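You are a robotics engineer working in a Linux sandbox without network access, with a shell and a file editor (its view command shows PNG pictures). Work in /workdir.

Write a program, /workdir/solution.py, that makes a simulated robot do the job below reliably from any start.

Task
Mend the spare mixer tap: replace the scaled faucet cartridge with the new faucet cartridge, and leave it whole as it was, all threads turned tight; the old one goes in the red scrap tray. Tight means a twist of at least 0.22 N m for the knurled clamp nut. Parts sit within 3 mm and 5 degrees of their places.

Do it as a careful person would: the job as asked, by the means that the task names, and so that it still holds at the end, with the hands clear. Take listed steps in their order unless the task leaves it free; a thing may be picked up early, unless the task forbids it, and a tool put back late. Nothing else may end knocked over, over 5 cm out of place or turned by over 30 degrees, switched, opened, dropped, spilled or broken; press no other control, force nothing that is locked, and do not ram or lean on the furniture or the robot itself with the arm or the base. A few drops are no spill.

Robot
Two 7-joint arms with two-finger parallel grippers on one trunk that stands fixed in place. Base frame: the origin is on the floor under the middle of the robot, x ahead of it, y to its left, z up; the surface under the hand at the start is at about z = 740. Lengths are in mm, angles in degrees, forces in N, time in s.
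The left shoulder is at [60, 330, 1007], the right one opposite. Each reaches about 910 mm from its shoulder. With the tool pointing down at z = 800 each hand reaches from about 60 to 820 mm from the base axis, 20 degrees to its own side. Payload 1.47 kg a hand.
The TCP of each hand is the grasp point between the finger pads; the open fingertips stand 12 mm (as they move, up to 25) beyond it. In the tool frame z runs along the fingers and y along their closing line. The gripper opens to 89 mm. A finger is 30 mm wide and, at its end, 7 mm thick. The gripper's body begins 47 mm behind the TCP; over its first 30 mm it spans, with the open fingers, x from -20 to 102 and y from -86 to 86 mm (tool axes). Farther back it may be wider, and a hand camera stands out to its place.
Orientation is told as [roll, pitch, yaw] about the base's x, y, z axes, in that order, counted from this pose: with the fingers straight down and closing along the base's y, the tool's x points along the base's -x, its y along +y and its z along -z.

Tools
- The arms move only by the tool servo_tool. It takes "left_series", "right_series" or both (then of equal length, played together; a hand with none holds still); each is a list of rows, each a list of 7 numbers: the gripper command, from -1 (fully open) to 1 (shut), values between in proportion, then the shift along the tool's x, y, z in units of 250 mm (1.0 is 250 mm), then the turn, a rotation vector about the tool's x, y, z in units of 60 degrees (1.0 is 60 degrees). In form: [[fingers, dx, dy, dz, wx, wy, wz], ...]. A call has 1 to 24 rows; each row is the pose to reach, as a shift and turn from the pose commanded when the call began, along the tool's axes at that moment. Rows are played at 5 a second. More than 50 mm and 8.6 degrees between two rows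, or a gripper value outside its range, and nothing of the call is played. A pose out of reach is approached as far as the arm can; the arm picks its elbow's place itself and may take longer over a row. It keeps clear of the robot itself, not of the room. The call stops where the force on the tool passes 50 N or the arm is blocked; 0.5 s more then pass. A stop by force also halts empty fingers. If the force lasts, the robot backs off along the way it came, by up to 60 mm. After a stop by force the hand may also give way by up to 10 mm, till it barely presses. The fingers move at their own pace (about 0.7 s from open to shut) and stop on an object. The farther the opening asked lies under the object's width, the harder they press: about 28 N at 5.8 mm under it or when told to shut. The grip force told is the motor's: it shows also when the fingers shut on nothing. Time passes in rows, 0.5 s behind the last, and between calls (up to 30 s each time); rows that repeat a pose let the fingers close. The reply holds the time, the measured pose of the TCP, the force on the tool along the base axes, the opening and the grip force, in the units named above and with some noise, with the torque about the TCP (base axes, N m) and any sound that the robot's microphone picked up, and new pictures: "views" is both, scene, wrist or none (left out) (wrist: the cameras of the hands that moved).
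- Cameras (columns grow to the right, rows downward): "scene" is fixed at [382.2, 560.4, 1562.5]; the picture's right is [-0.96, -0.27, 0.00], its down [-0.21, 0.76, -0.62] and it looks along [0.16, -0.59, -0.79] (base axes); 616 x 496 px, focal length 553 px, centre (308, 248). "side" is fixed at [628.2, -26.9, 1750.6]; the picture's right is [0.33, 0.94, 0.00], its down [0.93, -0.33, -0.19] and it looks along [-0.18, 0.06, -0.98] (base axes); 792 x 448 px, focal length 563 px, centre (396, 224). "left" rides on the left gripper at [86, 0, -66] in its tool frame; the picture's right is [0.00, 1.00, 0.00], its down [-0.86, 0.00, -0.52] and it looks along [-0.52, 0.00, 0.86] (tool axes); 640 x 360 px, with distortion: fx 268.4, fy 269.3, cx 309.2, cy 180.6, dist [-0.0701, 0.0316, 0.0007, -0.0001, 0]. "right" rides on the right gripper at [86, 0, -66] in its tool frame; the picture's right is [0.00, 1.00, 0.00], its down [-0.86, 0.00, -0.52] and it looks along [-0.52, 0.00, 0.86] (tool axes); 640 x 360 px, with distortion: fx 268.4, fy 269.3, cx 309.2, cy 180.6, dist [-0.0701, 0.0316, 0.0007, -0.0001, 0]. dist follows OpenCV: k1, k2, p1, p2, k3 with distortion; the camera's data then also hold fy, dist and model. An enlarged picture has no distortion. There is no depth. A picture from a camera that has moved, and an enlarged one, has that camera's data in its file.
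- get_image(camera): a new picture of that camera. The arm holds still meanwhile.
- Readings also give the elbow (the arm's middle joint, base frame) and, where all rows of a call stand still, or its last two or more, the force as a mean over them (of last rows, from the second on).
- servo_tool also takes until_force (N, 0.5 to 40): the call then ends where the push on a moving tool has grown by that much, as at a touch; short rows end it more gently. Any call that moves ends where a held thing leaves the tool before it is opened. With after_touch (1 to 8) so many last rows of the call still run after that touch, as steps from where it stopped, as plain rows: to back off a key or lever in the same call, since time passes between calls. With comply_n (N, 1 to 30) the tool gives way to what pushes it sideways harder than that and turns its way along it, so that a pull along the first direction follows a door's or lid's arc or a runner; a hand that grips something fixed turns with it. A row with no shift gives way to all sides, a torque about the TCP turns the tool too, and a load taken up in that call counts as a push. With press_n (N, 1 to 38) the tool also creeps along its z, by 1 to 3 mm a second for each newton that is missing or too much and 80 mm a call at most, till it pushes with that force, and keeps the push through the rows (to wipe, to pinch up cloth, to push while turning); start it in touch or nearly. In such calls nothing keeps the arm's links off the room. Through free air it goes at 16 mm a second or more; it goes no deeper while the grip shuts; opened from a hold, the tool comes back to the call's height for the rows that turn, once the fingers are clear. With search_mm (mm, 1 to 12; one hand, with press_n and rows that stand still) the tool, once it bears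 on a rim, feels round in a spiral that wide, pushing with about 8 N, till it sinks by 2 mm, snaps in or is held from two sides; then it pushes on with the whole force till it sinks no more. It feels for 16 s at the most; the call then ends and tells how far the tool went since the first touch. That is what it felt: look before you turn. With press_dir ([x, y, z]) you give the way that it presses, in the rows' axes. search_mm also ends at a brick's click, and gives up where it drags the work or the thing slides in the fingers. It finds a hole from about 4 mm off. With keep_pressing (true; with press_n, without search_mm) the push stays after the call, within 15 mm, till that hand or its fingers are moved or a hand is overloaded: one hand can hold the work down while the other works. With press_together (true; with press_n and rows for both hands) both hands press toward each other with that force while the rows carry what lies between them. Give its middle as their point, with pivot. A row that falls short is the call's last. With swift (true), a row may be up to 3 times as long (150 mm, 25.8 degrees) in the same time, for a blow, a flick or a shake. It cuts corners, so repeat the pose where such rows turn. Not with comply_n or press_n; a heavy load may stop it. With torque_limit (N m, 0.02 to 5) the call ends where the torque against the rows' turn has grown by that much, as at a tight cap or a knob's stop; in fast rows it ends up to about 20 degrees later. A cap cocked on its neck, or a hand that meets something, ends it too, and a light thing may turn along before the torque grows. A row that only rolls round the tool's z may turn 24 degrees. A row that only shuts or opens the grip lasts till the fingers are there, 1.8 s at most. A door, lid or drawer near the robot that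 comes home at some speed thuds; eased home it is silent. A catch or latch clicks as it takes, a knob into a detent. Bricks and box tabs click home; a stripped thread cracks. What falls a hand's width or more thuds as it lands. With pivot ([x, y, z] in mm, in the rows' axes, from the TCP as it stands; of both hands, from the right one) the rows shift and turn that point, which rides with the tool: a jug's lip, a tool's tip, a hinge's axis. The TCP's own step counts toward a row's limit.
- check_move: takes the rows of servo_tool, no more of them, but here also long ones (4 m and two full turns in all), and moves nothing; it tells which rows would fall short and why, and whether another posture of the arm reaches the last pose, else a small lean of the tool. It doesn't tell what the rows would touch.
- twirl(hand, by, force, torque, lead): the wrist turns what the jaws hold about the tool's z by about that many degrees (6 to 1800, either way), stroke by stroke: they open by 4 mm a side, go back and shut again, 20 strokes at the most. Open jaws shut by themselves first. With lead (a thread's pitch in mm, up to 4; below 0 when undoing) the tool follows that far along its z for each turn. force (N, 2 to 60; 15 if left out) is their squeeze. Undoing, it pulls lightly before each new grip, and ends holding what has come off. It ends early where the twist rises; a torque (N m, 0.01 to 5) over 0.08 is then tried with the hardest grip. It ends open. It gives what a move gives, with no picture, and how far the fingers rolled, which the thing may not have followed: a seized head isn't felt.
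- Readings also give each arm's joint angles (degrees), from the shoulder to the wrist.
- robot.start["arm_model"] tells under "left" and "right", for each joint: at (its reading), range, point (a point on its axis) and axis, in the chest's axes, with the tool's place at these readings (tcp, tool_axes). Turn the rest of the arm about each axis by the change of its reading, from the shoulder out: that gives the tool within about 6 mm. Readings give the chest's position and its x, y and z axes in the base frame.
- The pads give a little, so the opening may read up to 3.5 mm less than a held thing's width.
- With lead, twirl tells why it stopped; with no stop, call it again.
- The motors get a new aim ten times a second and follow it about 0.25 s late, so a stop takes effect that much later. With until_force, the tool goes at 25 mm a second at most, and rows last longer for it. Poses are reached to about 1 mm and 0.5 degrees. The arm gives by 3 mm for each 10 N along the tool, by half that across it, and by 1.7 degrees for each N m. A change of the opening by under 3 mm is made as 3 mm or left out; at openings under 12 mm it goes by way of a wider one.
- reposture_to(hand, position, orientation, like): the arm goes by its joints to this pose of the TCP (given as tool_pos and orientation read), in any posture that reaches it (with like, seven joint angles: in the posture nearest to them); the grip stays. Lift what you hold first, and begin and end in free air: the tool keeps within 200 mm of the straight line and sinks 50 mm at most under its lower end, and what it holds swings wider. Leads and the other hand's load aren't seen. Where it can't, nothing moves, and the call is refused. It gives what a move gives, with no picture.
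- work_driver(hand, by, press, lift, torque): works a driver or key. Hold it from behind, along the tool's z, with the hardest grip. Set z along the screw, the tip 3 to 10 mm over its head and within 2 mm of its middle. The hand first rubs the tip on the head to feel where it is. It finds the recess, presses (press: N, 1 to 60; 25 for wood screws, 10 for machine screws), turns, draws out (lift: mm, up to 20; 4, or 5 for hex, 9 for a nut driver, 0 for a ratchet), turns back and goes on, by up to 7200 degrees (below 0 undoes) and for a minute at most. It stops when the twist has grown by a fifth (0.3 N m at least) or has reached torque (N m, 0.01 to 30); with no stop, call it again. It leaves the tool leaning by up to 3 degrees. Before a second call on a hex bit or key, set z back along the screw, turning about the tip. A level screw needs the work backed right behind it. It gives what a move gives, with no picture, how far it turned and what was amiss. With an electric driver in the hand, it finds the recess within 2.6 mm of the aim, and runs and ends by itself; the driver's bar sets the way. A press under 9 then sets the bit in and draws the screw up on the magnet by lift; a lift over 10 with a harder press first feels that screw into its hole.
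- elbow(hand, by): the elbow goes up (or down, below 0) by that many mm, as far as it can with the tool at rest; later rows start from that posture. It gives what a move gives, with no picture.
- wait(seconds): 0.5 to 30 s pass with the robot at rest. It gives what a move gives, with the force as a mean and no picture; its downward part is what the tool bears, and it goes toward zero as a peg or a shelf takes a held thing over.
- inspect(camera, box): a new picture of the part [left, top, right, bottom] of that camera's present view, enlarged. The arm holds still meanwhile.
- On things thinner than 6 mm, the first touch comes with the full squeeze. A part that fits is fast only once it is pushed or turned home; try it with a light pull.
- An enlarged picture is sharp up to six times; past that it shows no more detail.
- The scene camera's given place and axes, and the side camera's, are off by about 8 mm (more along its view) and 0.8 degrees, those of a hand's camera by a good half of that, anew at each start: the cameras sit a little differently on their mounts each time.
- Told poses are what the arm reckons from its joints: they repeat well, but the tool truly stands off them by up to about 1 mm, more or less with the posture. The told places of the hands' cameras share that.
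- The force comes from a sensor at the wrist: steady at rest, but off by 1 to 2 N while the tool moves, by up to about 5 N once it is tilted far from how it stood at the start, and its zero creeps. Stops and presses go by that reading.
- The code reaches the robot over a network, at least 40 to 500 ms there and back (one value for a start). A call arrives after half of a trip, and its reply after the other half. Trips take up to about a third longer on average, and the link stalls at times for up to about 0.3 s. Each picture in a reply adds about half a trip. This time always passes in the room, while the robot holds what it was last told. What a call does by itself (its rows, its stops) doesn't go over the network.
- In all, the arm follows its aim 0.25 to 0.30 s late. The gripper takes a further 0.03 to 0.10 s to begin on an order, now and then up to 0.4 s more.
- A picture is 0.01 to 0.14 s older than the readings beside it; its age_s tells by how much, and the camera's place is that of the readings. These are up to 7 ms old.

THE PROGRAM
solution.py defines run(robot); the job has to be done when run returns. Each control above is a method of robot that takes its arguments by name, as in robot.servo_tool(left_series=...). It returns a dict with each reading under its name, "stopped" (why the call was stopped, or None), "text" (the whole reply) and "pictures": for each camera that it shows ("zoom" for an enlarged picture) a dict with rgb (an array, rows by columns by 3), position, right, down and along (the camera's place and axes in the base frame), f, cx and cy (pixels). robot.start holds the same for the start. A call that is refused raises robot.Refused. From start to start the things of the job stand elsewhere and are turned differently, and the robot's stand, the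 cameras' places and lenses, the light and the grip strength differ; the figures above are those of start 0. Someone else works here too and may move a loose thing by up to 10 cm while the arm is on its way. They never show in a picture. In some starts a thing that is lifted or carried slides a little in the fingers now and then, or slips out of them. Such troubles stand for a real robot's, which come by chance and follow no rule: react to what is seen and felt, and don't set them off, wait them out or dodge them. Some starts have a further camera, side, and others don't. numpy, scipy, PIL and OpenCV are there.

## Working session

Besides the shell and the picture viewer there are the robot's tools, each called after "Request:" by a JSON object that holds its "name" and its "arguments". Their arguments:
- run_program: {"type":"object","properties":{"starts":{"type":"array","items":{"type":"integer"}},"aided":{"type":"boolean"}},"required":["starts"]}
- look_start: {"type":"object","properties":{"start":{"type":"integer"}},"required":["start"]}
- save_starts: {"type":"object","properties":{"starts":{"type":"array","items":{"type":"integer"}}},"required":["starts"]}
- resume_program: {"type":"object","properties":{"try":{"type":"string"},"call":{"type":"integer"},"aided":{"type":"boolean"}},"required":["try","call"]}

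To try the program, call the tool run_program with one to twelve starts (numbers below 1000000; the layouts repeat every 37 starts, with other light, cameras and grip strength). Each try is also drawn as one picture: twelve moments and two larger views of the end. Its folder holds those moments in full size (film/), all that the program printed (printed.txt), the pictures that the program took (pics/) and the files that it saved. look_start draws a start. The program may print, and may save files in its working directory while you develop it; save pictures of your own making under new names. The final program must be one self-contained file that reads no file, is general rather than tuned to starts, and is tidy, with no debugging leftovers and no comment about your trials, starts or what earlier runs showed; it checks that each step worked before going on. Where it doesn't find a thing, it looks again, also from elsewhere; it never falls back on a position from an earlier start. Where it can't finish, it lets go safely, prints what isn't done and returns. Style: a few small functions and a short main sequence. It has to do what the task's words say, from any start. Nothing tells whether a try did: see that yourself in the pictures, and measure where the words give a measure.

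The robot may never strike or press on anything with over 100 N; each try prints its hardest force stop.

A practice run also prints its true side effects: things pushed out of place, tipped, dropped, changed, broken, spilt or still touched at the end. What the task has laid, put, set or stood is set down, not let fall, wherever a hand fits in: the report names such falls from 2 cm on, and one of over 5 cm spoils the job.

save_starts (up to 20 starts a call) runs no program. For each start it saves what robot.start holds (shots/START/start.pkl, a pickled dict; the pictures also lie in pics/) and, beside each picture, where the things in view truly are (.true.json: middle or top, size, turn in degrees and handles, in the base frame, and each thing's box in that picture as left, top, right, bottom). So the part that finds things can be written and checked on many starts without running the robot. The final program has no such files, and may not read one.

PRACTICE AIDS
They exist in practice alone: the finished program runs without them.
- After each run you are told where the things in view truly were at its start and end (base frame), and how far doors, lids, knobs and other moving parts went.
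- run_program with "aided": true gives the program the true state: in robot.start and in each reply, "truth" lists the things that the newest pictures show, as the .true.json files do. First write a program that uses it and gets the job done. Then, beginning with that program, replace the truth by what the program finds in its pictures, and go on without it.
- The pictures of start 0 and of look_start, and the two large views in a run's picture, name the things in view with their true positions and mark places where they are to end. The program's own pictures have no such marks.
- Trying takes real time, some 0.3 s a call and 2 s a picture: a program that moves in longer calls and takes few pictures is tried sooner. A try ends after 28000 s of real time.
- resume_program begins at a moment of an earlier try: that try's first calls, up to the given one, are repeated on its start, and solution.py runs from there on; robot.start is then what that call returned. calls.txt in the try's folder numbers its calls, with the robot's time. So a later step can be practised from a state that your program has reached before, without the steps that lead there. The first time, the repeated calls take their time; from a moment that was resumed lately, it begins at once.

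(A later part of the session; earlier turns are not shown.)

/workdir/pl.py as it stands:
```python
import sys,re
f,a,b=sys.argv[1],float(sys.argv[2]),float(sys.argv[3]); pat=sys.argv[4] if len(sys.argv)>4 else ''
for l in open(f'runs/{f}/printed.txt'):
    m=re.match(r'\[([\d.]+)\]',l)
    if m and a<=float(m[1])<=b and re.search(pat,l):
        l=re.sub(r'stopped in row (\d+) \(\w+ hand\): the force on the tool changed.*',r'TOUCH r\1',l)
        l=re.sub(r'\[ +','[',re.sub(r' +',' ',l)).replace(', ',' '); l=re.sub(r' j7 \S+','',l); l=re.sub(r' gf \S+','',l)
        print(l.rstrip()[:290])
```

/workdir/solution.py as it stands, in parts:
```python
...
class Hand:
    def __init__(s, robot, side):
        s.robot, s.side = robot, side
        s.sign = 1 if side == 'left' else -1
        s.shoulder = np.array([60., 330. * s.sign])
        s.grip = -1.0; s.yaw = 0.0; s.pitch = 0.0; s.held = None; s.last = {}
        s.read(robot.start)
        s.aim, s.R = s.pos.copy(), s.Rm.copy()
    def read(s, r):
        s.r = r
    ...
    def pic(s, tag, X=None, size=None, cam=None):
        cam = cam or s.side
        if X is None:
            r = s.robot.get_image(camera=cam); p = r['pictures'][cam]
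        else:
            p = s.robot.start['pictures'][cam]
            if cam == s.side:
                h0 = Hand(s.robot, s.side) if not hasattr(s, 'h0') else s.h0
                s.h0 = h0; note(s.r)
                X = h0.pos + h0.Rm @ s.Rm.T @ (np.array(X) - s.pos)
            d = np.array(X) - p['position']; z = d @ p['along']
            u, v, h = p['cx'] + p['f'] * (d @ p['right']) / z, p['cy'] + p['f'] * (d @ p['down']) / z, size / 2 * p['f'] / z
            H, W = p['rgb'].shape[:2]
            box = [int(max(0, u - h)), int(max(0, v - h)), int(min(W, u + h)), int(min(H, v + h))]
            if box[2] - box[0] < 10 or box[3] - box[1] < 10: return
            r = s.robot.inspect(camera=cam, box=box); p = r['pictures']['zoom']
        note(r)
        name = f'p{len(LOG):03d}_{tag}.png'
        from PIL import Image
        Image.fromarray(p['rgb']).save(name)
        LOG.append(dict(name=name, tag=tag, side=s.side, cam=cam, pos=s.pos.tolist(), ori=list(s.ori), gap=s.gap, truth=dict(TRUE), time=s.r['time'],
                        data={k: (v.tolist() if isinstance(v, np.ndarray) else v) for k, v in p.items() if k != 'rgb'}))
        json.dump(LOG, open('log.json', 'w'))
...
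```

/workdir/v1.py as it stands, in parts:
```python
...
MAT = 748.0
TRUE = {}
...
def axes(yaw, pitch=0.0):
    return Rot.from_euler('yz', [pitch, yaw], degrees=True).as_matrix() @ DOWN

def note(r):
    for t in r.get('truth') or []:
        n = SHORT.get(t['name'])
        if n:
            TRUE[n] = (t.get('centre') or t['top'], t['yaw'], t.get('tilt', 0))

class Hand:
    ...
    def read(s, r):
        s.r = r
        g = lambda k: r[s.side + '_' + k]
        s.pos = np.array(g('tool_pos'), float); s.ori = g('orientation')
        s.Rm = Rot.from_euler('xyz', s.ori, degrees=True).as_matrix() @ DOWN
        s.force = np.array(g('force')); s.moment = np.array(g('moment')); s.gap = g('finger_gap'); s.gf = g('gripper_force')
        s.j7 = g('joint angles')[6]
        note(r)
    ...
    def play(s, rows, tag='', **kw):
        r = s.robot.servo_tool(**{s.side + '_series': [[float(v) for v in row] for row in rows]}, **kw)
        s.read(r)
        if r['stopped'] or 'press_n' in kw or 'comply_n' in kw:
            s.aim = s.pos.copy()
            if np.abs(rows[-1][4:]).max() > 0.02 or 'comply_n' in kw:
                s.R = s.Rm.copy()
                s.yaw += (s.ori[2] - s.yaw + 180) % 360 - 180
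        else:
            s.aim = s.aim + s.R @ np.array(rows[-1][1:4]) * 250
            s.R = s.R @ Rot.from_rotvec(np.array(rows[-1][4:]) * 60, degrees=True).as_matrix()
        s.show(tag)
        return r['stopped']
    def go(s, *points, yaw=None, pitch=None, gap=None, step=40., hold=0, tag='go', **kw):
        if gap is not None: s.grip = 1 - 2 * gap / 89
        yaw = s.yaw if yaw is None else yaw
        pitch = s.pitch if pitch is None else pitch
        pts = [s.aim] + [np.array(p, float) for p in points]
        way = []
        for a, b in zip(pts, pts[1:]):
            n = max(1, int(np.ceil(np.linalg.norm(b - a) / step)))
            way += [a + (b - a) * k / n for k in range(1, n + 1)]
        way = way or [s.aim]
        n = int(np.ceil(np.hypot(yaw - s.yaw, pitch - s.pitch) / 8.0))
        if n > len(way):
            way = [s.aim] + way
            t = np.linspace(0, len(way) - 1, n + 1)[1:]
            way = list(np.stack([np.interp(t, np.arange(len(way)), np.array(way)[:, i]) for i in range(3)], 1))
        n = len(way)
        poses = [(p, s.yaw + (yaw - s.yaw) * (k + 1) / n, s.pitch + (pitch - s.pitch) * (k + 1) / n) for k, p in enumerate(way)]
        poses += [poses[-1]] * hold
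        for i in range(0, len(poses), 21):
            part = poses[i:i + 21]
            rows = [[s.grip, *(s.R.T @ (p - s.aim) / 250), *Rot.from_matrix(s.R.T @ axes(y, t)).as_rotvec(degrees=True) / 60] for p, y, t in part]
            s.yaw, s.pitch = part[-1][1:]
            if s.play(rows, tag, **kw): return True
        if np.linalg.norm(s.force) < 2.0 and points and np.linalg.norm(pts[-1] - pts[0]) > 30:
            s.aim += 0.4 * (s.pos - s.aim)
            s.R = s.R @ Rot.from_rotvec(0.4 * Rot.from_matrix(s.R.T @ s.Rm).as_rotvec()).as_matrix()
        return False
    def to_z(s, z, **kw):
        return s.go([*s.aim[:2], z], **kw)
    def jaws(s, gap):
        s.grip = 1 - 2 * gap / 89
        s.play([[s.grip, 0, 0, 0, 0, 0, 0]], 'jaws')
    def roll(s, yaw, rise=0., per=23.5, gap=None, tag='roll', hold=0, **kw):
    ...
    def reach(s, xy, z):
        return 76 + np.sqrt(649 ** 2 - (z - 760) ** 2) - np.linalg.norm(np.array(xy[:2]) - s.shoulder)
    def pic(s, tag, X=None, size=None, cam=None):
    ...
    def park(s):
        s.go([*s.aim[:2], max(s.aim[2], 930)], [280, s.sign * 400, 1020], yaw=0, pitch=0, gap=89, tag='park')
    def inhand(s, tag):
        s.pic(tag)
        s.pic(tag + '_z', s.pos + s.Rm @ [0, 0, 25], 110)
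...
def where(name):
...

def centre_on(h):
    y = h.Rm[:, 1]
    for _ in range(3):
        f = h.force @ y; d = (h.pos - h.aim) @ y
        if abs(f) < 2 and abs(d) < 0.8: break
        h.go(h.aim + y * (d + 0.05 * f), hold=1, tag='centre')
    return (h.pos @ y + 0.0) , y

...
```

```bash
cd /workdir; python3 pl.py 007_start3 20 58 | cut -c1-170; echo; python3 pl.py 007_start6 0 60 | cut -c1-120;  python3 pl.py 007_start6 125 171 | cut -c1-140
```

```text
[20.6] view r [652.7 -171.3 947.9] [0.1 0.0 179.9] F[0. 0.2 0.6] M[-0.03 -0.02 0.01] gap 88.8
[23.0] roll r [653. -171.2 947.7] [0.0 0.0 0.3] F[-0.3 0. -0.6] M[-0.01 -0.03 0. ] gap 88.8
[25.3] go r [658.2 -169.3 915.7] [0.1 0.0 0.0] F[-0.1 -0.2 0.6] M[0.03 -0.02 0. ] gap 60.1
[26.6] jaws r [657.9 -168.9 915.6] [0.2 0.1 0.1] F[-2.5 1.7 0.6] M[-0.04 -0.07 -0.04] gap 34.8
[27.8] centre r [657.9 -168.9 915.6] [0.1 0.0 0.1] F[-0.2 0.5 0.1] M[0.02 0.01 -0.01] gap 34.8 | lever [33.9 -1.1 9.6] yaw -90 tilt 0
[30.1] pop r [657.8 -168.9 915.6] [0.1 0.1 0.1] F[4.2 1. -8.9] M[0.06 -0.14 -0.01] gap 34.8 | lever [33.8 -1.1 9.7] yaw -90 tilt 0
[31.4] go r [658.1 -168.9 942.6] [0.2 0.0 0.1] F[-0.7 -0.5 -1.7] M[0.07 -0.13 0.01] gap 34.8 | lever [34.1 -1.1 9.6] yaw -90 tilt 0 heard: pop
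[33.8] carry r [531.4 -50.8 788. ] [-0.2 -20.1 0.2] F[0.1 0.7 -2.3] M[-0.1 -0.06 -0.04] gap 34.8 | lever [33. -1.1 10.3] yaw -90 tilt 20
[35.5] touch r [531.9 -50.3 777. ] [-0.3 -20.0 0.3] F[0. 0.6 -1. ] M[-0.1 -0.08 -0.03] gap 34.8 | lever [33.1 -0.5 9.3] yaw -90 tilt 18 TOUCH r4
[36.6] jaws r [531.9 -50.3 777. ] [-0.3 -20.0 0.3] F[-0.1 0.8 -1.4] M[-0.11 -0.09 -0.04] gap 59.5 | lever [34. -0.5 8.9] yaw -90 tilt 19
[38.0] go r [531.2 -50.4 846.8] [0.2 -0.1 -0.1] F[-0.3 0.2 0. ] M[-0.04 -0.06 0. ] gap 88.8
[41.4] go r [657.4 -165.6 936.2] [-0.1 0.1 -0.1] F[-0.4 0.5 0.3] M[-0.06 -0.06 0. ] gap 88.8
[43.9] roll r [657.3 -166.4 934.6] [-0.2 0.1 -90.1] F[-0.1 0. 0.3] M[0. -0.01 0.01] gap 88.8
[45.3] go r [657.7 -167.1 875.5] [0.1 -0.1 -89.8] F[0.4 0.4 -0.5] M[-0.07 0.07 0.01] gap 88.8
[47.2] jaws r [657.6 -166.7 875.6] [0.1 0.0 -89.8] F[-0.1 0.2 -0.4] M[-0.01 -0.01 0. ] gap 54.0
[49.5] pop r [657.5 -166.6 882. ] [0.1 -0.1 -89.8] F[-0.1 0.2 -0.2] M[-0.02 -0.02 0.01] gap 54.0 | dome [-3.4 0.5 12. ] yaw -0 tilt 0 heard: pop
[51.0] go r [658.3 -167. 934. ] [0.2 -0.1 -89.8] F[-0.3 -0.4 -0.9] M[0.06 -0.04 0. ] gap 54.0 | dome [-3. 0.6 12. ] yaw -0 tilt 0
[54.3] carry r [487. -169.8 781.2] [0.2 0.0 -0.2] F[-0.1 0. -0.3] M[0. -0.01 0. ] gap 54.0 | dome [-3. -1.2 12.2] yaw 0 tilt 0
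[55.8] touch r [487.7 -169.9 776.6] [0.2 0.0 -0.2] F[0. -0.3 0. ] M[-0.03 0.03 0. ] gap 54.0 | dome [-2.3 -1.1 12.6] yaw 0 tilt 0 TOUCH r4
[56.9] jaws r [487.7 -169.9 776.6] [0.2 0.0 -0.2] F[0. 0.2 -0.3] M[-0.03 -0.01 0.01] gap 80.3 | dome [-2.3 -1.1 12.6] yaw 0 tilt 0

[5.3] park r [280.4 -399.3 1020.3] [0.0 0.0 0.2] F[0.1 0.5 0.1] M[-0.06 0.01 0. ] gap 88.9
[7.6] view l [577.8 70.1 1010.5] [0.1 0.1 0.1] F[0.1 0.1 0.1] M[-0.03 0.02 0.01] gap 88.9
[10.9] view l [613.7 51.6 985.1] [0.0 0.0 0.0] F[0.4 -0.6 0.6] M[0.1 0.05 0. ] gap 88.9
[14.7] view l [641.4 38.6 961.3] [0.0 0.0 0.0] F[0.3 -0.1 -0.3] M[0.02 0.05 0. ] gap 88.9
[17.3] roll l [640.7 38.8 960. ] [-0.1 0.1 90.0] F[-0.2 0. -0.3] M[0. -0.04 0. ] gap 88.9
[20.8] view l [639.9 38.5 960.2] [-0.1 0.1 90.0] F[-0.4 0.1 -0.2] M[-0.01 -0.05 0. ] gap 88.9
[22.6] roll l [640.1 39.5 959.7] [0.0 0.1 -179.6] F[-0.1 0.1 -0.2] M[0. -0.01 0. ] gap 88.9
[25.9] view l [608. 54.5 989.2] [0.1 0.1 -180.0] F[0.2 -0.2 0. ] M[0.03 0.03 0. ] gap 88.9
[29.2] view l [653.7 32.5 947.2] [-0.1 -0.1 -180.0] F[0. 0.1 -0.8] M[0. 0.01 0. ] gap 88.9
[31.9] roll l [653.7 32.2 948.5] [0.0 -0.1 -0.3] F[-0.3 0.3 -0.1] M[-0.03 -0.03 -0.02] gap 88.9
[35.4] go l [657.8 30.1 916.2] [0.0 0.0 -0.2] F[0. -0.1 0.2] M[0.01 0. 0. ] gap 60.0
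[37.5] jaws l [657.7 30.1 915.9] [0.0 0.0 -0.2] F[0. 0.3 -0.2] M[-0.03 0.01 0. ] gap 35.0
[41.0] pop l [657.7 30.1 915.9] [0.0 0.1 -0.2] F[2.8 -1.2 -9. ] M[-0.09 -0.12 0. ] gap 35.0 | lever [33.7 -0.2 10. ] yaw
[42.7] go l [657.5 29.6 942. ] [0.0 0.0 -0.2] F[-0.2 0.2 -1.3] M[-0.03 -0.03 0. ] gap 35.0 | lever [33.5 0.3 10. ] yaw -
[45.4] carry l [530.9 149.6 788. ] [-0.1 -20.3 0.0] F[-0.5 0. -0.7] M[0. -0.05 0.01] gap 35.0 | lever [33.8 0.4 11. ] ya
[47.4] touch l [531.3 149.5 777. ] [0.0 -20.2 0.0] F[-0.6 -0.2 0.5] M[0.03 -0.03 0.01] gap 35.0 | lever [33.1 0.5 8.1] y
[49.1] jaws l [531.3 149.5 777. ] [0.0 -20.2 0.0] F[-0.4 -0.2 0.9] M[0.02 -0.01 0.01] gap 59.7 | lever [34.4 0.5 8.7] ya
[50.8] go l [530.5 150.1 847.2] [0.1 0.1 0.1] F[0.2 -0.3 -0.4] M[0.03 0.02 0. ] gap 88.9
[55.2] go l [658.9 32.4 934.7] [0.2 0.3 0.1] F[-0.2 -0.1 -0.1] M[0. -0.03 -0.01] gap 88.9
[59.0] roll l [658.5 32.7 934.6] [0.4 0.0 90.4] F[0. 0.2 -0.3] M[-0.03 0. 0. ] gap 88.9
[125.9] jaws l [658.2 30.4 885. ] [-0.2 -0.2 -0.2] F[-1.5 -2.3 1.7] M[0.02 -0.01 0.01] gap 47.1 | nut [0.3 0.7 18. ] yaw 90 tilt 0
[129.6] undo l [658.2 30.5 885.7] [0.1 0.0 -59.7] F[-0.6 -3.6 0.4] M[-0.07 0. 0. ] gap 47.1 | nut [0.5 0. 17.7] yaw 90 tilt 0
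[131.3] pull l [658.1 30.5 887.5] [0.0 0.1 -59.7] F[-0.2 -3.9 -0.6] M[-0.03 -0.02 0. ] gap 47.1 | nut [0.5 0.2 17.5] yaw 90 tilt 0
[132.6] relax l [658.3 30.8 885.8] [0.1 0.0 -59.7] F[-0.8 -3.4 0.8] M[-0.09 0.04 0. ] gap 47.1 | nut [0.3 -0.2 17.8] yaw 90 tilt 0
[134.2] jaws l [658.8 32.2 885.8] [0.1 0.0 -60.2] F[-0.6 0.1 -0.2] M[0. -0.09 0. ] gap 60.0 | nut [-0.6 -1.3 17.8] yaw 90 tilt 0
[137.8] roll l [658.7 32.1 885.5] [0.2 -0.2 -0.2] F[-0.8 -0.1 -0.4] M[0.03 -0.1 0.01] gap 60.0 | nut [0.8 -1.2 17.5] yaw 30 tilt 0
[140.1] jaws l [658.3 31.1 886.2] [-0.2 -0.3 -0.1] F[0.8 -2.6 1.2] M[0.02 -0.07 0. ] gap 47.1 | nut [0.4 -0. 18.2] yaw 30 tilt 0
[143.9] undo l [658. 30.9 886.8] [0.0 0.1 -59.8] F[-0.1 -3.5 -1.1] M[-0.07 -0.05 0. ] gap 47.1 | nut [0.1 0.1 17.8] yaw 30 tilt 0
[145.5] pull l [658.6 31.8 889.7] [0.1 0.2 -60.0] F[-1.5 -2. -1.8] M[-0.02 -0.08 0.01] gap 47.1 | nut [0.4 -0.5 17.7] yaw 30 tilt 0
[147.3] go l [658.1 32.2 936.2] [0.1 0.2 -60.1] F[-0.3 0. -1.3] M[0. -0.04 0.01] gap 47.1 | nut [0.7 0.3 18.2] yaw 30 tilt 0
[152.1] carry l [490. 31.1 793.6] [3.6 -0.6 -89.3] F[-12.2 6.4 24.4] M[-0.11 -1.62 0.43] gap 47.1 | nut [0.1 -0.2 18.6] yaw 30 tilt 4
[153.5] touch l [489.4 31.1 792.6] [3.7 -0.5 -89.3] F[-2.2 0.5 0.8] M[0.05 -0.17 0.05] gap 47.1 | nut [1. 0.4 18.7] yaw 30 tilt 4 TOUCH r2
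[155.1] jaws l [485. 29.1 792.2] [4.3 -0.6 -89.3] F[-13.6 0.9 2.8] M[-0.01 -0.6 0.15] gap 68.0 | nut [2.2 3.3 36.5] yaw 30 tilt 0
[156.5] go l [487.8 30.8 840.8] [3.7 -0.4 -89.4] F[-0.6 -0.6 0. ] M[0.06 -0.09 0.01] gap 88.9 MOVED old ([659.0 30.0 868.0] -90.0 0) -> ([66
[160.1] roll l [487.4 31.2 840.7] [-0.6 -3.5 0.7] F[-0.4 -0.7 0.5] M[0.11 -0.06 0.02] gap 88.9
[162.8] go l [653.4 35.3 940.1] [-0.4 -2.1 0.4] F[-0.3 -0.1 -0.3] M[0.02 -0.04 0. ] gap 88.9
[166.4] jaws l [653.2 35. 940.5] [-0.4 -2.2 0.4] F[-0.2 0. 0.2] M[0. -0.02 0. ] gap 35.0
[168.2] go l [653.3 34.8 913.5] [-0.4 -1.1 0.4] F[-0.6 -0.7 0. ] M[0.11 -0.08 0.01] gap 35.0
[169.9] jaws l [652.8 32.2 913.3] [-0.7 -1.1 0.2] F[-0.7 -3.2 0.2] M[-0.07 -0.02 -0.01] gap 9.9
```

```bash
cd /workdir
python3 - <<'EOF'
s=open('v1.py').read()
head=s[:s.index('def centre_on')]
head=head.replace("""        pts = [s.aim] + [np.array(p, float) for p in points]
""","""        if np.linalg.norm(s.force[:2]) < 1.5 and abs(s.force[2] + 0.5) < 2.0:
            if np.linalg.norm(s.pos - s.aim) > 1.0: s.aim = s.pos.copy()
            if Rot.from_matrix(s.R.T @ s.Rm).magnitude() > 0.006:
                s.R = s.Rm.copy(); s.yaw += (s.ori[2] - s.yaw + 180) % 360 - 180; s.pitch = s.ori[1]
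        pts = [s.aim] + [np.array(p, float) for p in points]
""").replace("/ 8.0))","/ 7.5))")
head=head.replace("""    def to_z(s""","""    def shift(s, d, step=40., hold=0, tag='shift', **kw):
        d = s.R.T @ np.array(d, float); n = int(np.ceil(np.linalg.norm(d) / step))
        rows = [[s.grip, *(d * k / n / 250), 0, 0, 0] for k in range(1, n + 1)]
        return s.play(rows + rows[-1:] * hold, tag, **kw)
    def press(s, force, rows=6, tag='press', **kw):
        s.play([[s.grip, 0, 0, 0, 0, 0, 0]] * rows, tag, press_n=force, **kw)
    def to_z(s""")
head=head.replace("""            s.aim = s.pos.copy()
            if np.abs(rows""","""            s.aim = s.pos.copy()
            if 'press_n' in kw: s.aim[2] -= 0.5 * max(0, s.force[2])
            if np.abs(rows""")
body='''
class Lost(Exception): pass

def check(h, width):
    if h.gap < width - 4:
        print('LOST', h.held, TRUE.get(h.held)); h.held = None
        raise Lost()

def centre_on(h):
    y = h.Rm[:, 1]
    for _ in range(2):
        f = h.force @ y; d = (h.pos - h.aim) @ y
        if abs(f) < 2.5 and abs(d) < 1.0: break
        h.shift(y * (d + 0.05 * f), hold=1, tag='centre')

WIDTH = dict(lever=35, dome=54, nut=47, old=10, new=10)
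ABOVE = dict(lever=10, dome=8, nut=16.5, old=41, new=41)

def set_down(h, spot, z, pitch=0., gap=70):
    name = h.held
    p = h.aim.copy(); d = np.array(spot) - p[:2]; L = np.linalg.norm(d)
    check(h, WIDTH[name])
    h.go([*(p[:2] + d * min(1, 90 / L)), p[2]], [*spot, max(z + 50, p[2] - 80)], [*spot, z + 12], yaw=0, pitch=pitch, tag='carry')
    check(h, WIDTH[name])
    h.to_z(z - 8, step=4, until_force=3, tag='touch')
    h.jaws(gap)
    h.held = None

def top(h, xy):
    return min(935, max(z for z in range(850, 1000, 5) if h.reach(xy, z) > 8 or z == 850))

def fetch(h, name):
    for attempt in range(4):
        c, yaw, tilt = where(name)
        h.go([*h.aim[:2], max(h.aim[2], top(h, h.aim))], [*c[:2], top(h, c)], [*c[:2], c[2] + ABOVE[name] + 70], yaw=0, pitch=0, gap=89, tag='tofetch')
        h.pic(name + '_mat'); c, yaw, tilt = where(name); h.pic(name + '_mat_z', TRUE[name][0], 150 if name == 'lever' else 110)
        if name in ('new', 'old') or attempt or (tilt > 5 and name != 'lever'):
            h.go([c[0], c[1] + h.sign * 40, c[2] + 120], yaw=90 * h.sign); h.pic(name + '_mat'); h.pic(name + '_mat_z', TRUE[name][0], 150 if name == 'lever' else 110)
        c, yaw, tilt = where(name)
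        if tilt > (25 if name == 'lever' else 5) or c[2] > 800: print('CANNOT', name, TRUE[name]); raise SystemExit
        y, t = 0, 0
        if name == 'lever': y, t = yaw + 90, -tilt
        if name in ('new', 'old'): y = h.sign * ((h.sign * yaw + 10) % 90 - 10)
        up = -axes(y, t)[:, 2]
        h.go(c + up * (ABOVE[name] + 45), yaw=y, pitch=t, gap=min(89, WIDTH[name] + 34), tag='near')
        h.pic(name + '_near')
        h.go(c + up * ABOVE[name], step=12, tag='down')
        h.pic(name + '_at')
        if np.linalg.norm(where(name)[0] - c) > 3: print('MOVED AWAY'); continue
        h.jaws(0); h.held = name
        h.inhand(name + '_held')
        return

def over(h, name, yaw, z):
    c = where('dome' if False else 'tap')[0][:2] + [35, 0]
    d = (h.aim[:2] - c) / np.linalg.norm(h.aim[:2] - c)
    h.go([*h.aim[:2], h.aim[2] + 60], [*(c + d * 80), z], [*c, z], yaw=yaw, pitch=0, tag='carry')
    check(h, WIDTH[name])
    h.inhand(name + '_over')
    p, _, _ = where(name)
    c = where('tap')[0][:2] + [35, 0]
    off = p[:2] - h.pos[:2] if name != 'new' else np.zeros(2)
    return c - off * (np.linalg.norm(off) > 1.5)

def again(step):
    for k in range(3):
        try: return step(k)
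        except Lost: pass
    raise SystemExit

def main(robot):
    t0 = time.time()
    note(robot.start)
    L, R = Hand(robot, 'left'), Hand(robot, 'right')
    c = np.array(TRUE['dome'][0][:2], float)
    TRUE.setdefault('tap', ([c[0] - 35, c[1], 807], -90, 0))
    w, o = (R, L) if R.reach(c, 950) > 15 or R.reach(c, 950) > L.reach(c, 950) else (L, R)
    S = w.sign
    axis = lambda: where('tap')[0][:2] + [35, 0]
    print('worker', w.side, w.reach(c, 950), TRUE)
    o.park()
    back = (w.shoulder - c) / np.linalg.norm(w.shoulder - c)
    for d, z, yaw in ((90, 1010, 0), (20, 960, 90), (20, 960, 180), (5, 948, 0)):
        w.go([*(c + back * d), z], tag='view')
        if yaw * S != w.yaw: w.roll(yaw * S)
        w.pic('cal'); w.pic('cal_z', [*c, 920], 60)
    new = where('new')[0][:2]
    cands = [c + d for d in ([-127, 125], [-165, -120], [-170, 225], [-165, -220], [-30, 170], [-165, -320], [-50, -170], [-50, -290])]
    cands = [p for p in cands if np.linalg.norm(p - new) > 115 and w.reach(p, 900) > 20]
    lever_spot, spots = cands[0], cands[1:]
    print('spots', lever_spot, spots)
    def lever_off(k):
        if k: fetch(w, 'lever'); w.shift([0, 0, 40])
        else:
            w.go([*axis(), 945], [*axis(), 915.5], gap=60, step=15); w.jaws(0); w.held = 'lever'
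            centre_on(w); w.inhand('lever_on')
            w.shift([0, 0, 28], step=4, tag='pop'); w.inhand('lever_up')
        set_down(w, lever_spot, MAT + 30, -20, 60)
        w.to_z(w.aim[2] + 70, pitch=0, gap=89)
    again(lever_off)
    def dome_off(k):
        if k: fetch(w, 'dome'); w.shift([0, 0, 40])
        else:
            w.go([*w.aim[:2], 935], [*axis(), 935], gap=89); w.pic('dome_on'); w.pic('dome_on_z', [*c, 880], 90)
            w.go([*axis(), 876], step=20); w.jaws(0); w.held = 'dome'
            centre_on(w); w.inhand('dome_on')
            w.shift([0, 0, 8], step=4, tag='pop'); w.to_z(938, step=13); w.inhand('dome_up')
        set_down(w, spots[0], MAT + 24, 0, 80)
    again(dome_off)
    lo, hi = (-300, 0) if S < 0 else (0, 300)
    def nut_off(k):
        if k: fetch(w, 'nut'); w.shift([0, 0, 40])
        else:
            w.go([*w.aim[:2], 930], [*axis(), 930], gap=89); w.pic('nut_on'); w.pic('nut_on_z', [*c, 875], 90)
            w.to_z(879.7, step=20, gap=60)
            for k in range(7):
                if w.yaw != lo: w.roll(lo)
                w.jaws(0); w.held = 'nut'
                w.roll(hi, rise=1.25, tag='undo')
                if k >= 3:
                    z = w.pos[2]
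                    w.shift([0, 0, 4], hold=2, tag='pull')
                    if w.force[2] > -2.5 and w.pos[2] > z + 2: break
                    w.shift([0, 0, -4], tag='relax')
                w.jaws(60)
            w.to_z(938, step=12)
            if S > 0: w.roll(0)
            w.inhand('nut_up')
        set_down(w, spots[1], MAT + 25, 0, 70)
    again(nut_off)
    tray = where('tray')[0][:2]
    relay = ([p for p in spots[2:] if o.reach(p, 900) > 10] or [c + [-60, 170]])[0]
    def old_off(k):
        if k: fetch(w, 'old'); w.shift([0, 0, 40])
        else:
            w.go([*w.aim[:2], 935], [*axis(), 935], gap=89); w.pic('old_on'); w.pic('old_on_z', [*c, 880], 90)
            w.go([*axis(), 909], step=12, gap=35); w.jaws(0); w.held = 'old'; centre_on(w); w.inhand('old_on')
            w.shift([0, 0, 40], step=6, tag='pop'); w.inhand('old_up')
        if w.reach(tray, 880) > 10: set_down(w, tray, 752 + 77, 0, 35); w.to_z(900); return True
        set_down(w, relay, MAT + 77, 0, 35); w.to_z(900)
    def hand_over(name, to, z):
        def step(k):
            fetch(o, name); o.shift([0, 0, 40]); set_down(o, to, z + 77, 0, 35); o.to_z(890, gap=89); o.pic('placed')
        w.park(); again(step); o.park()
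    if not again(old_off): hand_over('old', tray, 752)
    if w.reach(where('new')[0], 900) < 10: hand_over('new', relay, MAT)
    def new_in(k):
        fetch(w, 'new')
        turn = S * ((S * (w.yaw - TRUE['new'][1] - 90) + 20) % 360 - 20)
        turn = round(turn / 90) * 90
        p = over(w, 'new', w.yaw, 952)
        w.roll(turn); w.go([*p, 947], hold=1); check(w, 10); w.inhand('new_over')
        if w.to_z(905, step=4, until_force=5, tag='insert') and w.pos[2] > 911: w.press(8, 3, 'search', search_mm=3)
        w.jaws(35); w.held = None; w.to_z(938, gap=89)
        w.pic('new_in'); w.pic('new_in_z', [*c, 880], 90); w.roll(0)
    again(new_in)
    print('wall', time.time() - t0)
    def nut_in(k):
        fetch(w, 'nut')
        p = over(w, 'nut', 0, 938)
        if S > 0: w.roll(hi)
        w.go([*p, 912], step=10)
        if w.to_z(878, step=4, until_force=4, tag='seat') and w.pos[2] > 887: w.press(6, 3, 'search', search_mm=3)
        check(w, 47)
    again(nut_in)
    tight = False
    for k in range(8):
        if k < 3:
            w.roll(lo, tag='screw', **(dict(press_n=4) if k == 0 else dict(rise=-1.25)))
        else:
            while w.yaw > lo + 5 and not tight:
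                by = min(w.yaw - lo, 150)
                if w.roll(w.yaw - by, rise=-by / 240, per=6.5, tag='screw', torque_limit=0.15): tight = w.moment[2] > 0.1
        if tight: break
        z = w.pos[2]; w.jaws(60); w.roll(hi); w.go([*axis(), z + 0.3]); w.jaws(0)
    for k in range(16):
        w.roll(w.yaw - 2, hold=3, tag='tighten'); print('   nut', TRUE['nut'], 'tap', TRUE['tap'])
        if w.moment[2] > 0.42: break
    w.jaws(70); w.held = None; w.to_z(935, gap=89); w.pic('nut_in'); w.pic('nut_in_z', [*c, 875], 90); w.roll(0)
    def snap(name, z_top, gap):
        for f in (12, 18, 24, 30):
            w.press(f, 7)
            if 'heard' in w.r['text']: break
        w.shift([0, 0, 0.5 * w.force[2]]); w.jaws(WIDTH[name] + 25); w.held = None
        w.to_z(z_top + 36); print('   ', TRUE[name]); w.go([*axis(), z_top + 33], gap=gap, hold=3)
        w.to_z(z_top + 18, step=3, until_force=4, tag='feel')
        w.press(30, 14); w.shift([0, 0, 20]); print('   ', TRUE[name])
        w.to_z(950, gap=89); w.pic(name + '_in'); w.pic(name + '_in_z', [*c, z_top], 90)
    def dome_in(k):
        fetch(w, 'dome')
        p = over(w, 'dome', 0, 938)
        w.go([*p, 910], step=10)
        if w.to_z(872, step=4, until_force=4, tag='seat') and w.pos[2] > 884: w.press(6, 3, 'search', search_mm=3)
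        check(w, 54); snap('dome', 884, 28)
    again(dome_in)
    def lever_in(k):
        fetch(w, 'lever')
        p = over(w, 'lever', TRUE['tap'][1] + 90, 944)
        w.go([*p, 936])
        if w.to_z(911, step=3, until_force=4, tag='seat') and w.pos[2] > 922: w.press(6, 3, 'search', search_mm=3)
        check(w, 35); snap('lever', 921, 3)
    again(lever_in)
    print('wall', time.time() - t0, TRUE)

def run(robot):
    try: main(robot)
    except SystemExit: print('gave up')
    print('.' * 3000)
'''
open('v2.py','w').write(head+body)
EOF
sed -i 's/ or c\[2\] > 800//' v2.py
for s in 0 3 6 13 9 10; do python3 mock.py /workdir/v2.py $s 2>&1 | grep -v "^\[\|^   \|^\.\.\." | cut -c1-150; done 2>&1 | tail -30
```

```text
  File "/workdir/v2.py", line 73, in go
ValueError: cannot convert float NaN to integer
worker right 125.68504266029299 {'new': ([581.0, -323.0, 784.0], 101.0, 0), 'dome': ([608.0, -170.0, 869.0], -90.0, 0), 'lever': ([574.0, -170.0, 906.
spots [481. -45.] [array([ 443., -290.]), array([438.,  55.]), array([ 443., -390.]), array([578.,   0.]), array([ 443., -490.]), array([ 558., -460.]
  d = (h.aim[:2] - c) / np.linalg.norm(h.aim[:2] - c)
 
wall 9.653359413146973
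Traceback (most recent call last):
  File "/workdir/mock.py", line 36, in <module>
  File "/workdir/v2.py", line 362, in run
  File "/workdir/v2.py", line 321, in main
  File "/workdir/v2.py", line 223, in again
  File "/workdir/v2.py", line 316, in nut_in
  File "/workdir/v2.py", line 213, in over
  File "/workdir/v2.py", line 73, in go
ValueError: cannot convert float NaN to integer
worker left 27.532928335008933 {'new': ([538.0, -146.0, 784.0], 1.0, 0), 'dome': ([658.0, 30.0, 869.0], -90.0, 0), 'lever': ([624.0, 30.0, 906.0], -90
spots [531. 155.] [array([488., 255.]), array([628., 200.])]
  d = (h.aim[:2] - c) / np.linalg.norm(h.aim[:2] - c)
 
wall 8.29953932762146
Traceback (most recent call last):
  File "/workdir/mock.py", line 36, in <module>
  File "/workdir/v2.py", line 362, in run
  File "/workdir/v2.py", line 321, in main
  File "/workdir/v2.py", line 223, in again
  File "/workdir/v2.py", line 316, in nut_in
  File "/workdir/v2.py", line 213, in over
  File "/workdir/v2.py", line 73, in go
ValueError: cannot convert float NaN to integer
```

```bash
cd /workdir; python3 - <<'EOF'
s=open('v2.py').read()
s=s.replace("/ np.linalg.norm(h.aim[:2] - c)","/ (np.linalg.norm(h.aim[:2] - c) + 1e-6)")
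s=s.replace("""                h0 = Hand(s.robot, s.side) if not hasattr(s, 'h0') else s.h0
                s.h0 = h0; note(s.r)
                X = h0.pos + h0.Rm @ s.Rm.T""","""                X = s.h0[0] + s.h0[1] @ s.Rm.T""")
s=s.replace("        s.aim, s.R = s.pos.copy(), s.Rm.copy()\n","        s.aim, s.R = s.pos.copy(), s.Rm.copy(); s.h0 = (s.pos.copy(), s.Rm.copy())\n",1)
open('v2.py','w').write(s)
EOF
for s in 0 6 10 18; do python3 mock.py /workdir/v2.py $s 2>&1 | grep -v "^\[\|^   \|^\.\.\." | cut -c1-150; done 2>&1 | tail -30; cp v2.py solution.py
```

```text
  File "/workdir/mock.py", line 19, in servo_tool
AssertionError: 0
worker left 27.532928335008933 {'new': ([538.0, -146.0, 784.0], 1.0, 0), 'dome': ([658.0, 30.0, 869.0], -90.0, 0), 'lever': ([624.0, 30.0, 906.0], -90
spots [531. 155.] [array([488., 255.]), array([628., 200.])]
wall 8.540239095687866
Traceback (most recent call last):
  File "/workdir/mock.py", line 36, in <module>
  File "/workdir/v2.py", line 360, in run
  File "/workdir/v2.py", line 349, in main
  File "/workdir/v2.py", line 221, in again
  File "/workdir/v2.py", line 348, in dome_in
  File "/workdir/v2.py", line 338, in snap
  File "/workdir/v2.py", line 96, in shift
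  File "/workdir/v2.py", line 49, in play
  File "/workdir/mock.py", line 19, in servo_tool
AssertionError: 0
worker right 77.53033261521318 {'new': ([728.0, -337.0, 784.0], -179.0, 0), 'dome': ([658.0, -170.0, 869.0], -90.0, 0), 'lever': ([624.0, -170.0, 906.
spots [531. -45.] [array([ 493., -290.]), array([488.,  55.]), array([ 493., -390.]), array([628.,   0.]), array([ 493., -490.]), array([ 608., -340.]
wall 8.973195314407349
Traceback (most recent call last):
  File "/workdir/mock.py", line 36, in <module>
  File "/workdir/v2.py", line 360, in run
  File "/workdir/v2.py", line 349, in main
  File "/workdir/v2.py", line 221, in again
  File "/workdir/v2.py", line 348, in dome_in
  File "/workdir/v2.py", line 338, in snap
  File "/workdir/v2.py", line 96, in shift
  File "/workdir/v2.py", line 49, in play
  File "/workdir/mock.py", line 19, in servo_tool
AssertionError: 0
```

```bash
cd /workdir; sed -i 's/d = s.R.T @ np.array(d, float); n = int(np.ceil(np.linalg.norm(d) \/ step))/d = s.R.T @ np.array(d, float); n = max(1, int(np.ceil(np.linalg.norm(d) \/ step)))/' v2.py
for s in 0 6 10 18; do python3 mock.py /workdir/v2.py $s 2>&1 | grep -v "^\[\|^   \|^\.\.\." | cut -c1-100; done 2>&1 | tail -30; cp v2.py solution.py
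```

```text
worker right 109.96128057305702 {'new': ([450.0, -236.0, 784.0], 171.0, 0), 'dome': ([558.0, -20.0, 
spots [431. 105.] [array([388., 205.]), array([528., 150.]), array([ 393., -340.])]
wall 10.025078535079956
wall 15.641884565353394 {'new': ([450.0, -236.0, 784.0], 171.0, 0), 'dome': ([558.0, -20.0, 869.0], 
worker left 27.532928335008933 {'new': ([714.0, -163.0, 784.0], 117.0, 0), 'dome': ([658.0, 30.0, 86
spots [531. 155.] [array([493., -90.]), array([488., 255.]), array([ 493., -190.]), array([628., 200
wall 9.46738314628601
wall 14.960196495056152 {'new': ([714.0, -163.0, 784.0], 117.0, 0), 'dome': ([658.0, 30.0, 869.0], -
worker left 27.532928335008933 {'new': ([538.0, -146.0, 784.0], 1.0, 0), 'dome': ([658.0, 30.0, 869.
spots [531. 155.] [array([488., 255.]), array([628., 200.])]
wall 7.6728644371032715
wall 13.433974504470825 {'new': ([538.0, -146.0, 784.0], 1.0, 0), 'dome': ([658.0, 30.0, 869.0], -90
worker right 77.53033261521318 {'new': ([728.0, -337.0, 784.0], -179.0, 0), 'dome': ([658.0, -170.0,
spots [531. -45.] [array([ 493., -290.]), array([488.,  55.]), array([ 493., -390.]), array([628.,  
wall 8.303141355514526
wall 13.419606685638428 {'new': ([728.0, -337.0, 784.0], -179.0, 0), 'dome': ([658.0, -170.0, 869.0]
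```

Request:
{"name": "run_program", "arguments": {"starts": [1,2,4,6,7,8,9,10,11,12,14,18], "aided": true}}

```text
start 1: the program ran to its end; ended at 401 s after 330 calls; force stops 0; side effects: none; picture: runs/008_start1/film.png
truly, at the start (base frame, mm): new faucet cartridge middle [576.0, -382.0, 784.0], turned 80.0 degrees; faucet dome middle [558.0, -170.0, 869.0], turned -90.0 degrees; spare faucet lever middle [524.0, -170.0, 906.0], turned -90.0 degrees; scrap top [568.0, 120.0, 752.0], turned -90.0 degrees; spare mixer tap middle [523.0, -170.0, 807.0], turned -90.0 degrees; faucet board middle [498.0, -170.0, 744.0], turned -90.0 degrees; red scrap tray middle [568.0, 120.0, 760.0], turned -90.0 degrees
truly, at the end (base frame, mm): new faucet cartridge middle [559.0, -171.0, 868.0], turned -92.0 degrees; faucet dome middle [557.0, -171.0, 869.0], turned -90.0 degrees; spare faucet lever middle [465.0, -21.0, 760.0], turned 96.0 degrees; scaled faucet cartridge middle [572.0, 6.0, 765.0], turned 173.0 degrees; scrap top [568.0, 120.0, 752.0], turned -90.0 degrees; spare mixer tap middle [522.0, -170.0, 807.0], turned -92.0 degrees; faucet board middle [498.0, -170.0, 744.0], turned -90.0 degrees; red scrap tray middle [568.0, 120.0, 760.0], turned -90.0 degrees; faucet leaflet middle [798.0, -128.0, 873.0], turned -88.0 degrees; lavender guest soap middle [767.0, 180.0, 759.0], turned -86.0 degrees; lavender guest soap middle [833.0, 180.0, 759.0], turned -93.0 degrees; bamboo drain grid middle [800.0, 278.0, 759.0], turned -2.0 degrees
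................................................................................................................................................................................................................................................................................................................................................................................................................................................................................................................................................................................................................................................................................................................................................................................................................................................................................................................................................................................................................................................................................................................................................................................................................................................................................................................................................................................................................................................................................................................................................................................................................................................................................................................................................................................................................................................................................................................................................................................................................................................................................................................................................................................................................................................................................................................................................................................................................................................................................................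...................................................................................................

start 2: the program ran to its end; ended at 373 s after 249 calls; force stops 0; side effects: none; picture: runs/008_start2/film.png
truly, at the start (base frame, mm): new faucet cartridge middle [568.0, -290.0, 784.0], turned -109.0 degrees; faucet dome middle [608.0, -120.0, 869.0], turned -90.0 degrees; spare faucet lever middle [574.0, -120.0, 906.0], turned -90.0 degrees; scrap top [618.0, 170.0, 752.0], turned -90.0 degrees; spare mixer tap middle [573.0, -120.0, 807.0], turned -90.0 degrees; faucet board middle [548.0, -120.0, 744.0], turned -90.0 degrees
truly, at the end (base frame, mm): new faucet cartridge middle [610.0, -119.0, 868.0], turned -90.0 degrees; faucet dome middle [609.0, -119.0, 869.0], turned -89.0 degrees; spare faucet lever middle [575.0, -119.0, 906.0], turned -90.0 degrees; scaled faucet cartridge middle [619.0, 168.0, 788.0], turned -90.0 degrees; scrap top [618.0, 171.0, 752.0], turned -90.0 degrees; spare mixer tap middle [574.0, -119.0, 807.0], turned -90.0 degrees; faucet board middle [548.0, -119.0, 744.0], turned -90.0 degrees; faucet leaflet middle [839.0, -179.0, 873.0], turned -91.0 degrees; red scrap tray middle [618.0, 171.0, 760.0], turned -90.0 degrees; lavender guest soap middle [817.0, 230.0, 759.0], turned -86.0 degrees
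................................................................................................................................................................................................................................................................................................................................................................................................................................................................................................................................................................................................................................................................................................................................................................................................................................................................................................................................................................................................................................................................................................................................................................................................................................................................................................................................................................................................................................................................................................................................................................................................................................................................................................................................................................................................................................................................................................................................................................................................................................................................................................................................................................................................................................................................................................................................................................................................................................................................................................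...................................................................................................

start 4: the program ran to its end; ended at 316 s after 232 calls; force stops 0; side effects: none; picture: runs/008_start4/film.png
truly, at the start (base frame, mm): new faucet cartridge middle [576.0, -243.0, 784.0], turned 130.0 degrees; faucet dome middle [658.0, -70.0, 869.0], turned -90.0 degrees; spare faucet lever middle [624.0, -70.0, 906.0], turned -90.0 degrees; scrap top [668.0, 220.0, 752.0], turned -90.0 degrees; spare mixer tap middle [623.0, -70.0, 807.0], turned -90.0 degrees; faucet board middle [598.0, -70.0, 744.0], turned -90.0 degrees
truly, at the end (base frame, mm): new faucet cartridge middle [660.0, -69.0, 868.0], turned -90.0 degrees; faucet dome middle [659.0, -69.0, 869.0], turned -90.0 degrees; spare faucet lever middle [625.0, -69.0, 906.0], turned -90.0 degrees; scaled faucet cartridge middle [669.0, 219.0, 788.0], turned -90.0 degrees; scrap top [668.0, 221.0, 752.0], turned -90.0 degrees; spare mixer tap middle [624.0, -69.0, 807.0], turned -90.0 degrees; faucet board middle [598.0, -70.0, 744.0], turned -90.0 degrees; faucet leaflet middle [945.0, 2.0, 873.0], turned -93.0 degrees; red scrap tray middle [668.0, 221.0, 760.0], turned -90.0 degrees; lavender guest soap middle [867.0, 280.0, 759.0], turned -86.0 degrees
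................................................................................................................................................................................................................................................................................................................................................................................................................................................................................................................................................................................................................................................................................................................................................................................................................................................................................................................................................................................................................................................................................................................................................................................................................................................................................................................................................................................................................................................................................................................................................................................................................................................................................................................................................................................................................................................................................................................................................................................................................................................................................................................................................................................................................................................................................................................................................................................................................................................................................................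...................................................................................................

start 6: the program ran to its end; ended at 455 s after 251 calls; force stops 0; side effects: none; picture: runs/008_start6/film.png
truly, at the start (base frame, mm): new faucet cartridge middle [714.0, -163.0, 784.0], turned 117.0 degrees; faucet dome middle [658.0, 30.0, 869.0], turned -90.0 degrees; spare faucet lever middle [624.0, 30.0, 906.0], turned -90.0 degrees; scrap top [668.0, 320.0, 752.0], turned -90.0 degrees; spare mixer tap middle [623.0, 30.0, 807.0], turned -90.0 degrees; faucet board middle [598.0, 30.0, 744.0], turned -90.0 degrees; red scrap tray middle [668.0, 320.0, 760.0], turned -90.0 degrees
truly, at the end (base frame, mm): new faucet cartridge middle [661.0, 30.0, 868.0], turned -90.0 degrees; faucet dome middle [659.0, 30.0, 869.0], turned -90.0 degrees; spare faucet lever middle [625.0, 30.0, 906.0], turned -90.0 degrees; scaled faucet cartridge middle [670.0, 320.0, 788.0], turned -90.0 degrees; scrap top [668.0, 320.0, 752.0], turned -90.0 degrees; spare mixer tap middle [624.0, 30.0, 807.0], turned -90.0 degrees; faucet board middle [598.0, 30.0, 744.0], turned -90.0 degrees; faucet leaflet middle [942.0, 34.0, 873.0], turned -90.0 degrees; red scrap tray middle [668.0, 320.0, 760.0], turned -90.0 degrees; lavender guest soap middle [867.0, 380.0, 759.0], turned -86.0 degrees
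................................................................................................................................................................................................................................................................................................................................................................................................................................................................................................................................................................................................................................................................................................................................................................................................................................................................................................................................................................................................................................................................................................................................................................................................................................................................................................................................................................................................................................................................................................................................................................................................................................................................................................................................................................................................................................................................................................................................................................................................................................................................................................................................................................................................................................................................................................................................................................................................................................................................................................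...................................................................................................

start 7: the program ran to its end; ended at 127 s after 88 calls; force stops 0; side effects: none; picture: runs/008_start7/film.png
truly, at the start (base frame, mm): new faucet cartridge middle [497.0, -329.0, 784.0], turned -36.0 degrees; faucet dome middle [608.0, -120.0, 869.0], turned -90.0 degrees; spare faucet lever middle [574.0, -120.0, 906.0], turned -90.0 degrees; scrap top [618.0, 170.0, 752.0], turned -90.0 degrees; spare mixer tap middle [573.0, -120.0, 807.0], turned -90.0 degrees; faucet board middle [548.0, -120.0, 744.0], turned -90.0 degrees
truly, at the end (base frame, mm): new faucet cartridge middle [497.0, -329.0, 784.0], turned -36.0 degrees; knurled clamp nut middle [579.0, 49.0, 756.0], turned 30.0 degrees; faucet dome middle [438.0, 104.0, 764.0], turned -90.0 degrees; spare faucet lever middle [452.0, 5.0, 757.0], turned -90.0 degrees; scaled faucet cartridge middle [503.0, 50.0, 767.0], turned -90.0 degrees; scrap top [618.0, 170.0, 752.0], turned -90.0 degrees; red scrap tray middle [618.0, 170.0, 760.0], turned -90.0 degrees; spare mixer tap middle [573.0, -120.0, 807.0], turned -90.0 degrees; faucet board middle [548.0, -120.0, 744.0], turned -90.0 degrees; lavender guest soap middle [817.0, 230.0, 759.0], turned -86.0 degrees; faucet leaflet middle [847.0, -143.0, 873.0], turned -87.0 degrees; lavender guest soap middle [883.0, 230.0, 759.0], turned -93.0 degrees; bamboo drain grid middle [850.0, 328.0, 759.0], turned -2.0 degrees
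................................................................................................................................................................................................................................................................................................................................................................................................................................................................................................................................................................................................................................................................................................................................................................................................................................................................................................................................................................................................................................................................................................................................................................................................................................................................................................................................................................................................................................................................................................................................................................................................................................................................................................................................................................................................................................................................................................................................................................................................................................................................................................................................................................................................................................................................................................................................................................................................................................................................................................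...................................................................................................

start 8: the program ran to its end; ended at 270 s after 216 calls; force stops 0; side effects: none; picture: runs/008_start8/film.png
truly, at the start (base frame, mm): new faucet cartridge middle [520.0, -196.0, 784.0], turned 6.0 degrees; faucet dome middle [608.0, -20.0, 869.0], turned -90.0 degrees; spare faucet lever middle [574.0, -20.0, 906.0], turned -90.0 degrees; scrap top [618.0, 270.0, 752.0], turned -90.0 degrees
truly, at the end (base frame, mm): new faucet cartridge middle [609.0, -19.0, 868.0], turned -90.0 degrees; knurled clamp nut middle [608.0, -20.0, 863.0], turned 8.0 degrees; faucet dome middle [438.0, 206.0, 764.0], turned -90.0 degrees; spare faucet lever middle [451.0, 107.0, 757.0], turned -90.0 degrees; scaled faucet cartridge middle [620.0, 270.0, 788.0], turned -90.0 degrees; scrap top [618.0, 270.0, 752.0], turned -90.0 degrees; spare mixer tap middle [573.0, -20.0, 807.0], turned -90.0 degrees; faucet board middle [548.0, -20.0, 744.0], turned -90.0 degrees; red scrap tray middle [618.0, 270.0, 760.0], turned -90.0 degrees; faucet leaflet middle [840.0, 40.0, 873.0], turned -95.0 degrees; lavender guest soap middle [817.0, 330.0, 759.0], turned -86.0 degrees
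................................................................................................................................................................................................................................................................................................................................................................................................................................................................................................................................................................................................................................................................................................................................................................................................................................................................................................................................................................................................................................................................................................................................................................................................................................................................................................................................................................................................................................................................................................................................................................................................................................................................................................................................................................................................................................................................................................................................................................................................................................................................................................................................................................................................................................................................................................................................................................................................................................................................................................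...................................................................................................

start 9: the program ran to its end; ended at 396 s after 272 calls; force stops 0; side effects: none; picture: runs/008_start9/film.png
truly, at the start (base frame, mm): new faucet cartridge middle [581.0, -323.0, 784.0], turned 101.0 degrees; faucet dome middle [608.0, -170.0, 869.0], turned -90.0 degrees; spare faucet lever middle [574.0, -170.0, 906.0], turned -90.0 degrees; scrap top [618.0, 120.0, 752.0], turned -90.0 degrees; spare mixer tap middle [573.0, -170.0, 807.0], turned -90.0 degrees; faucet board middle [548.0, -170.0, 744.0], turned -90.0 degrees
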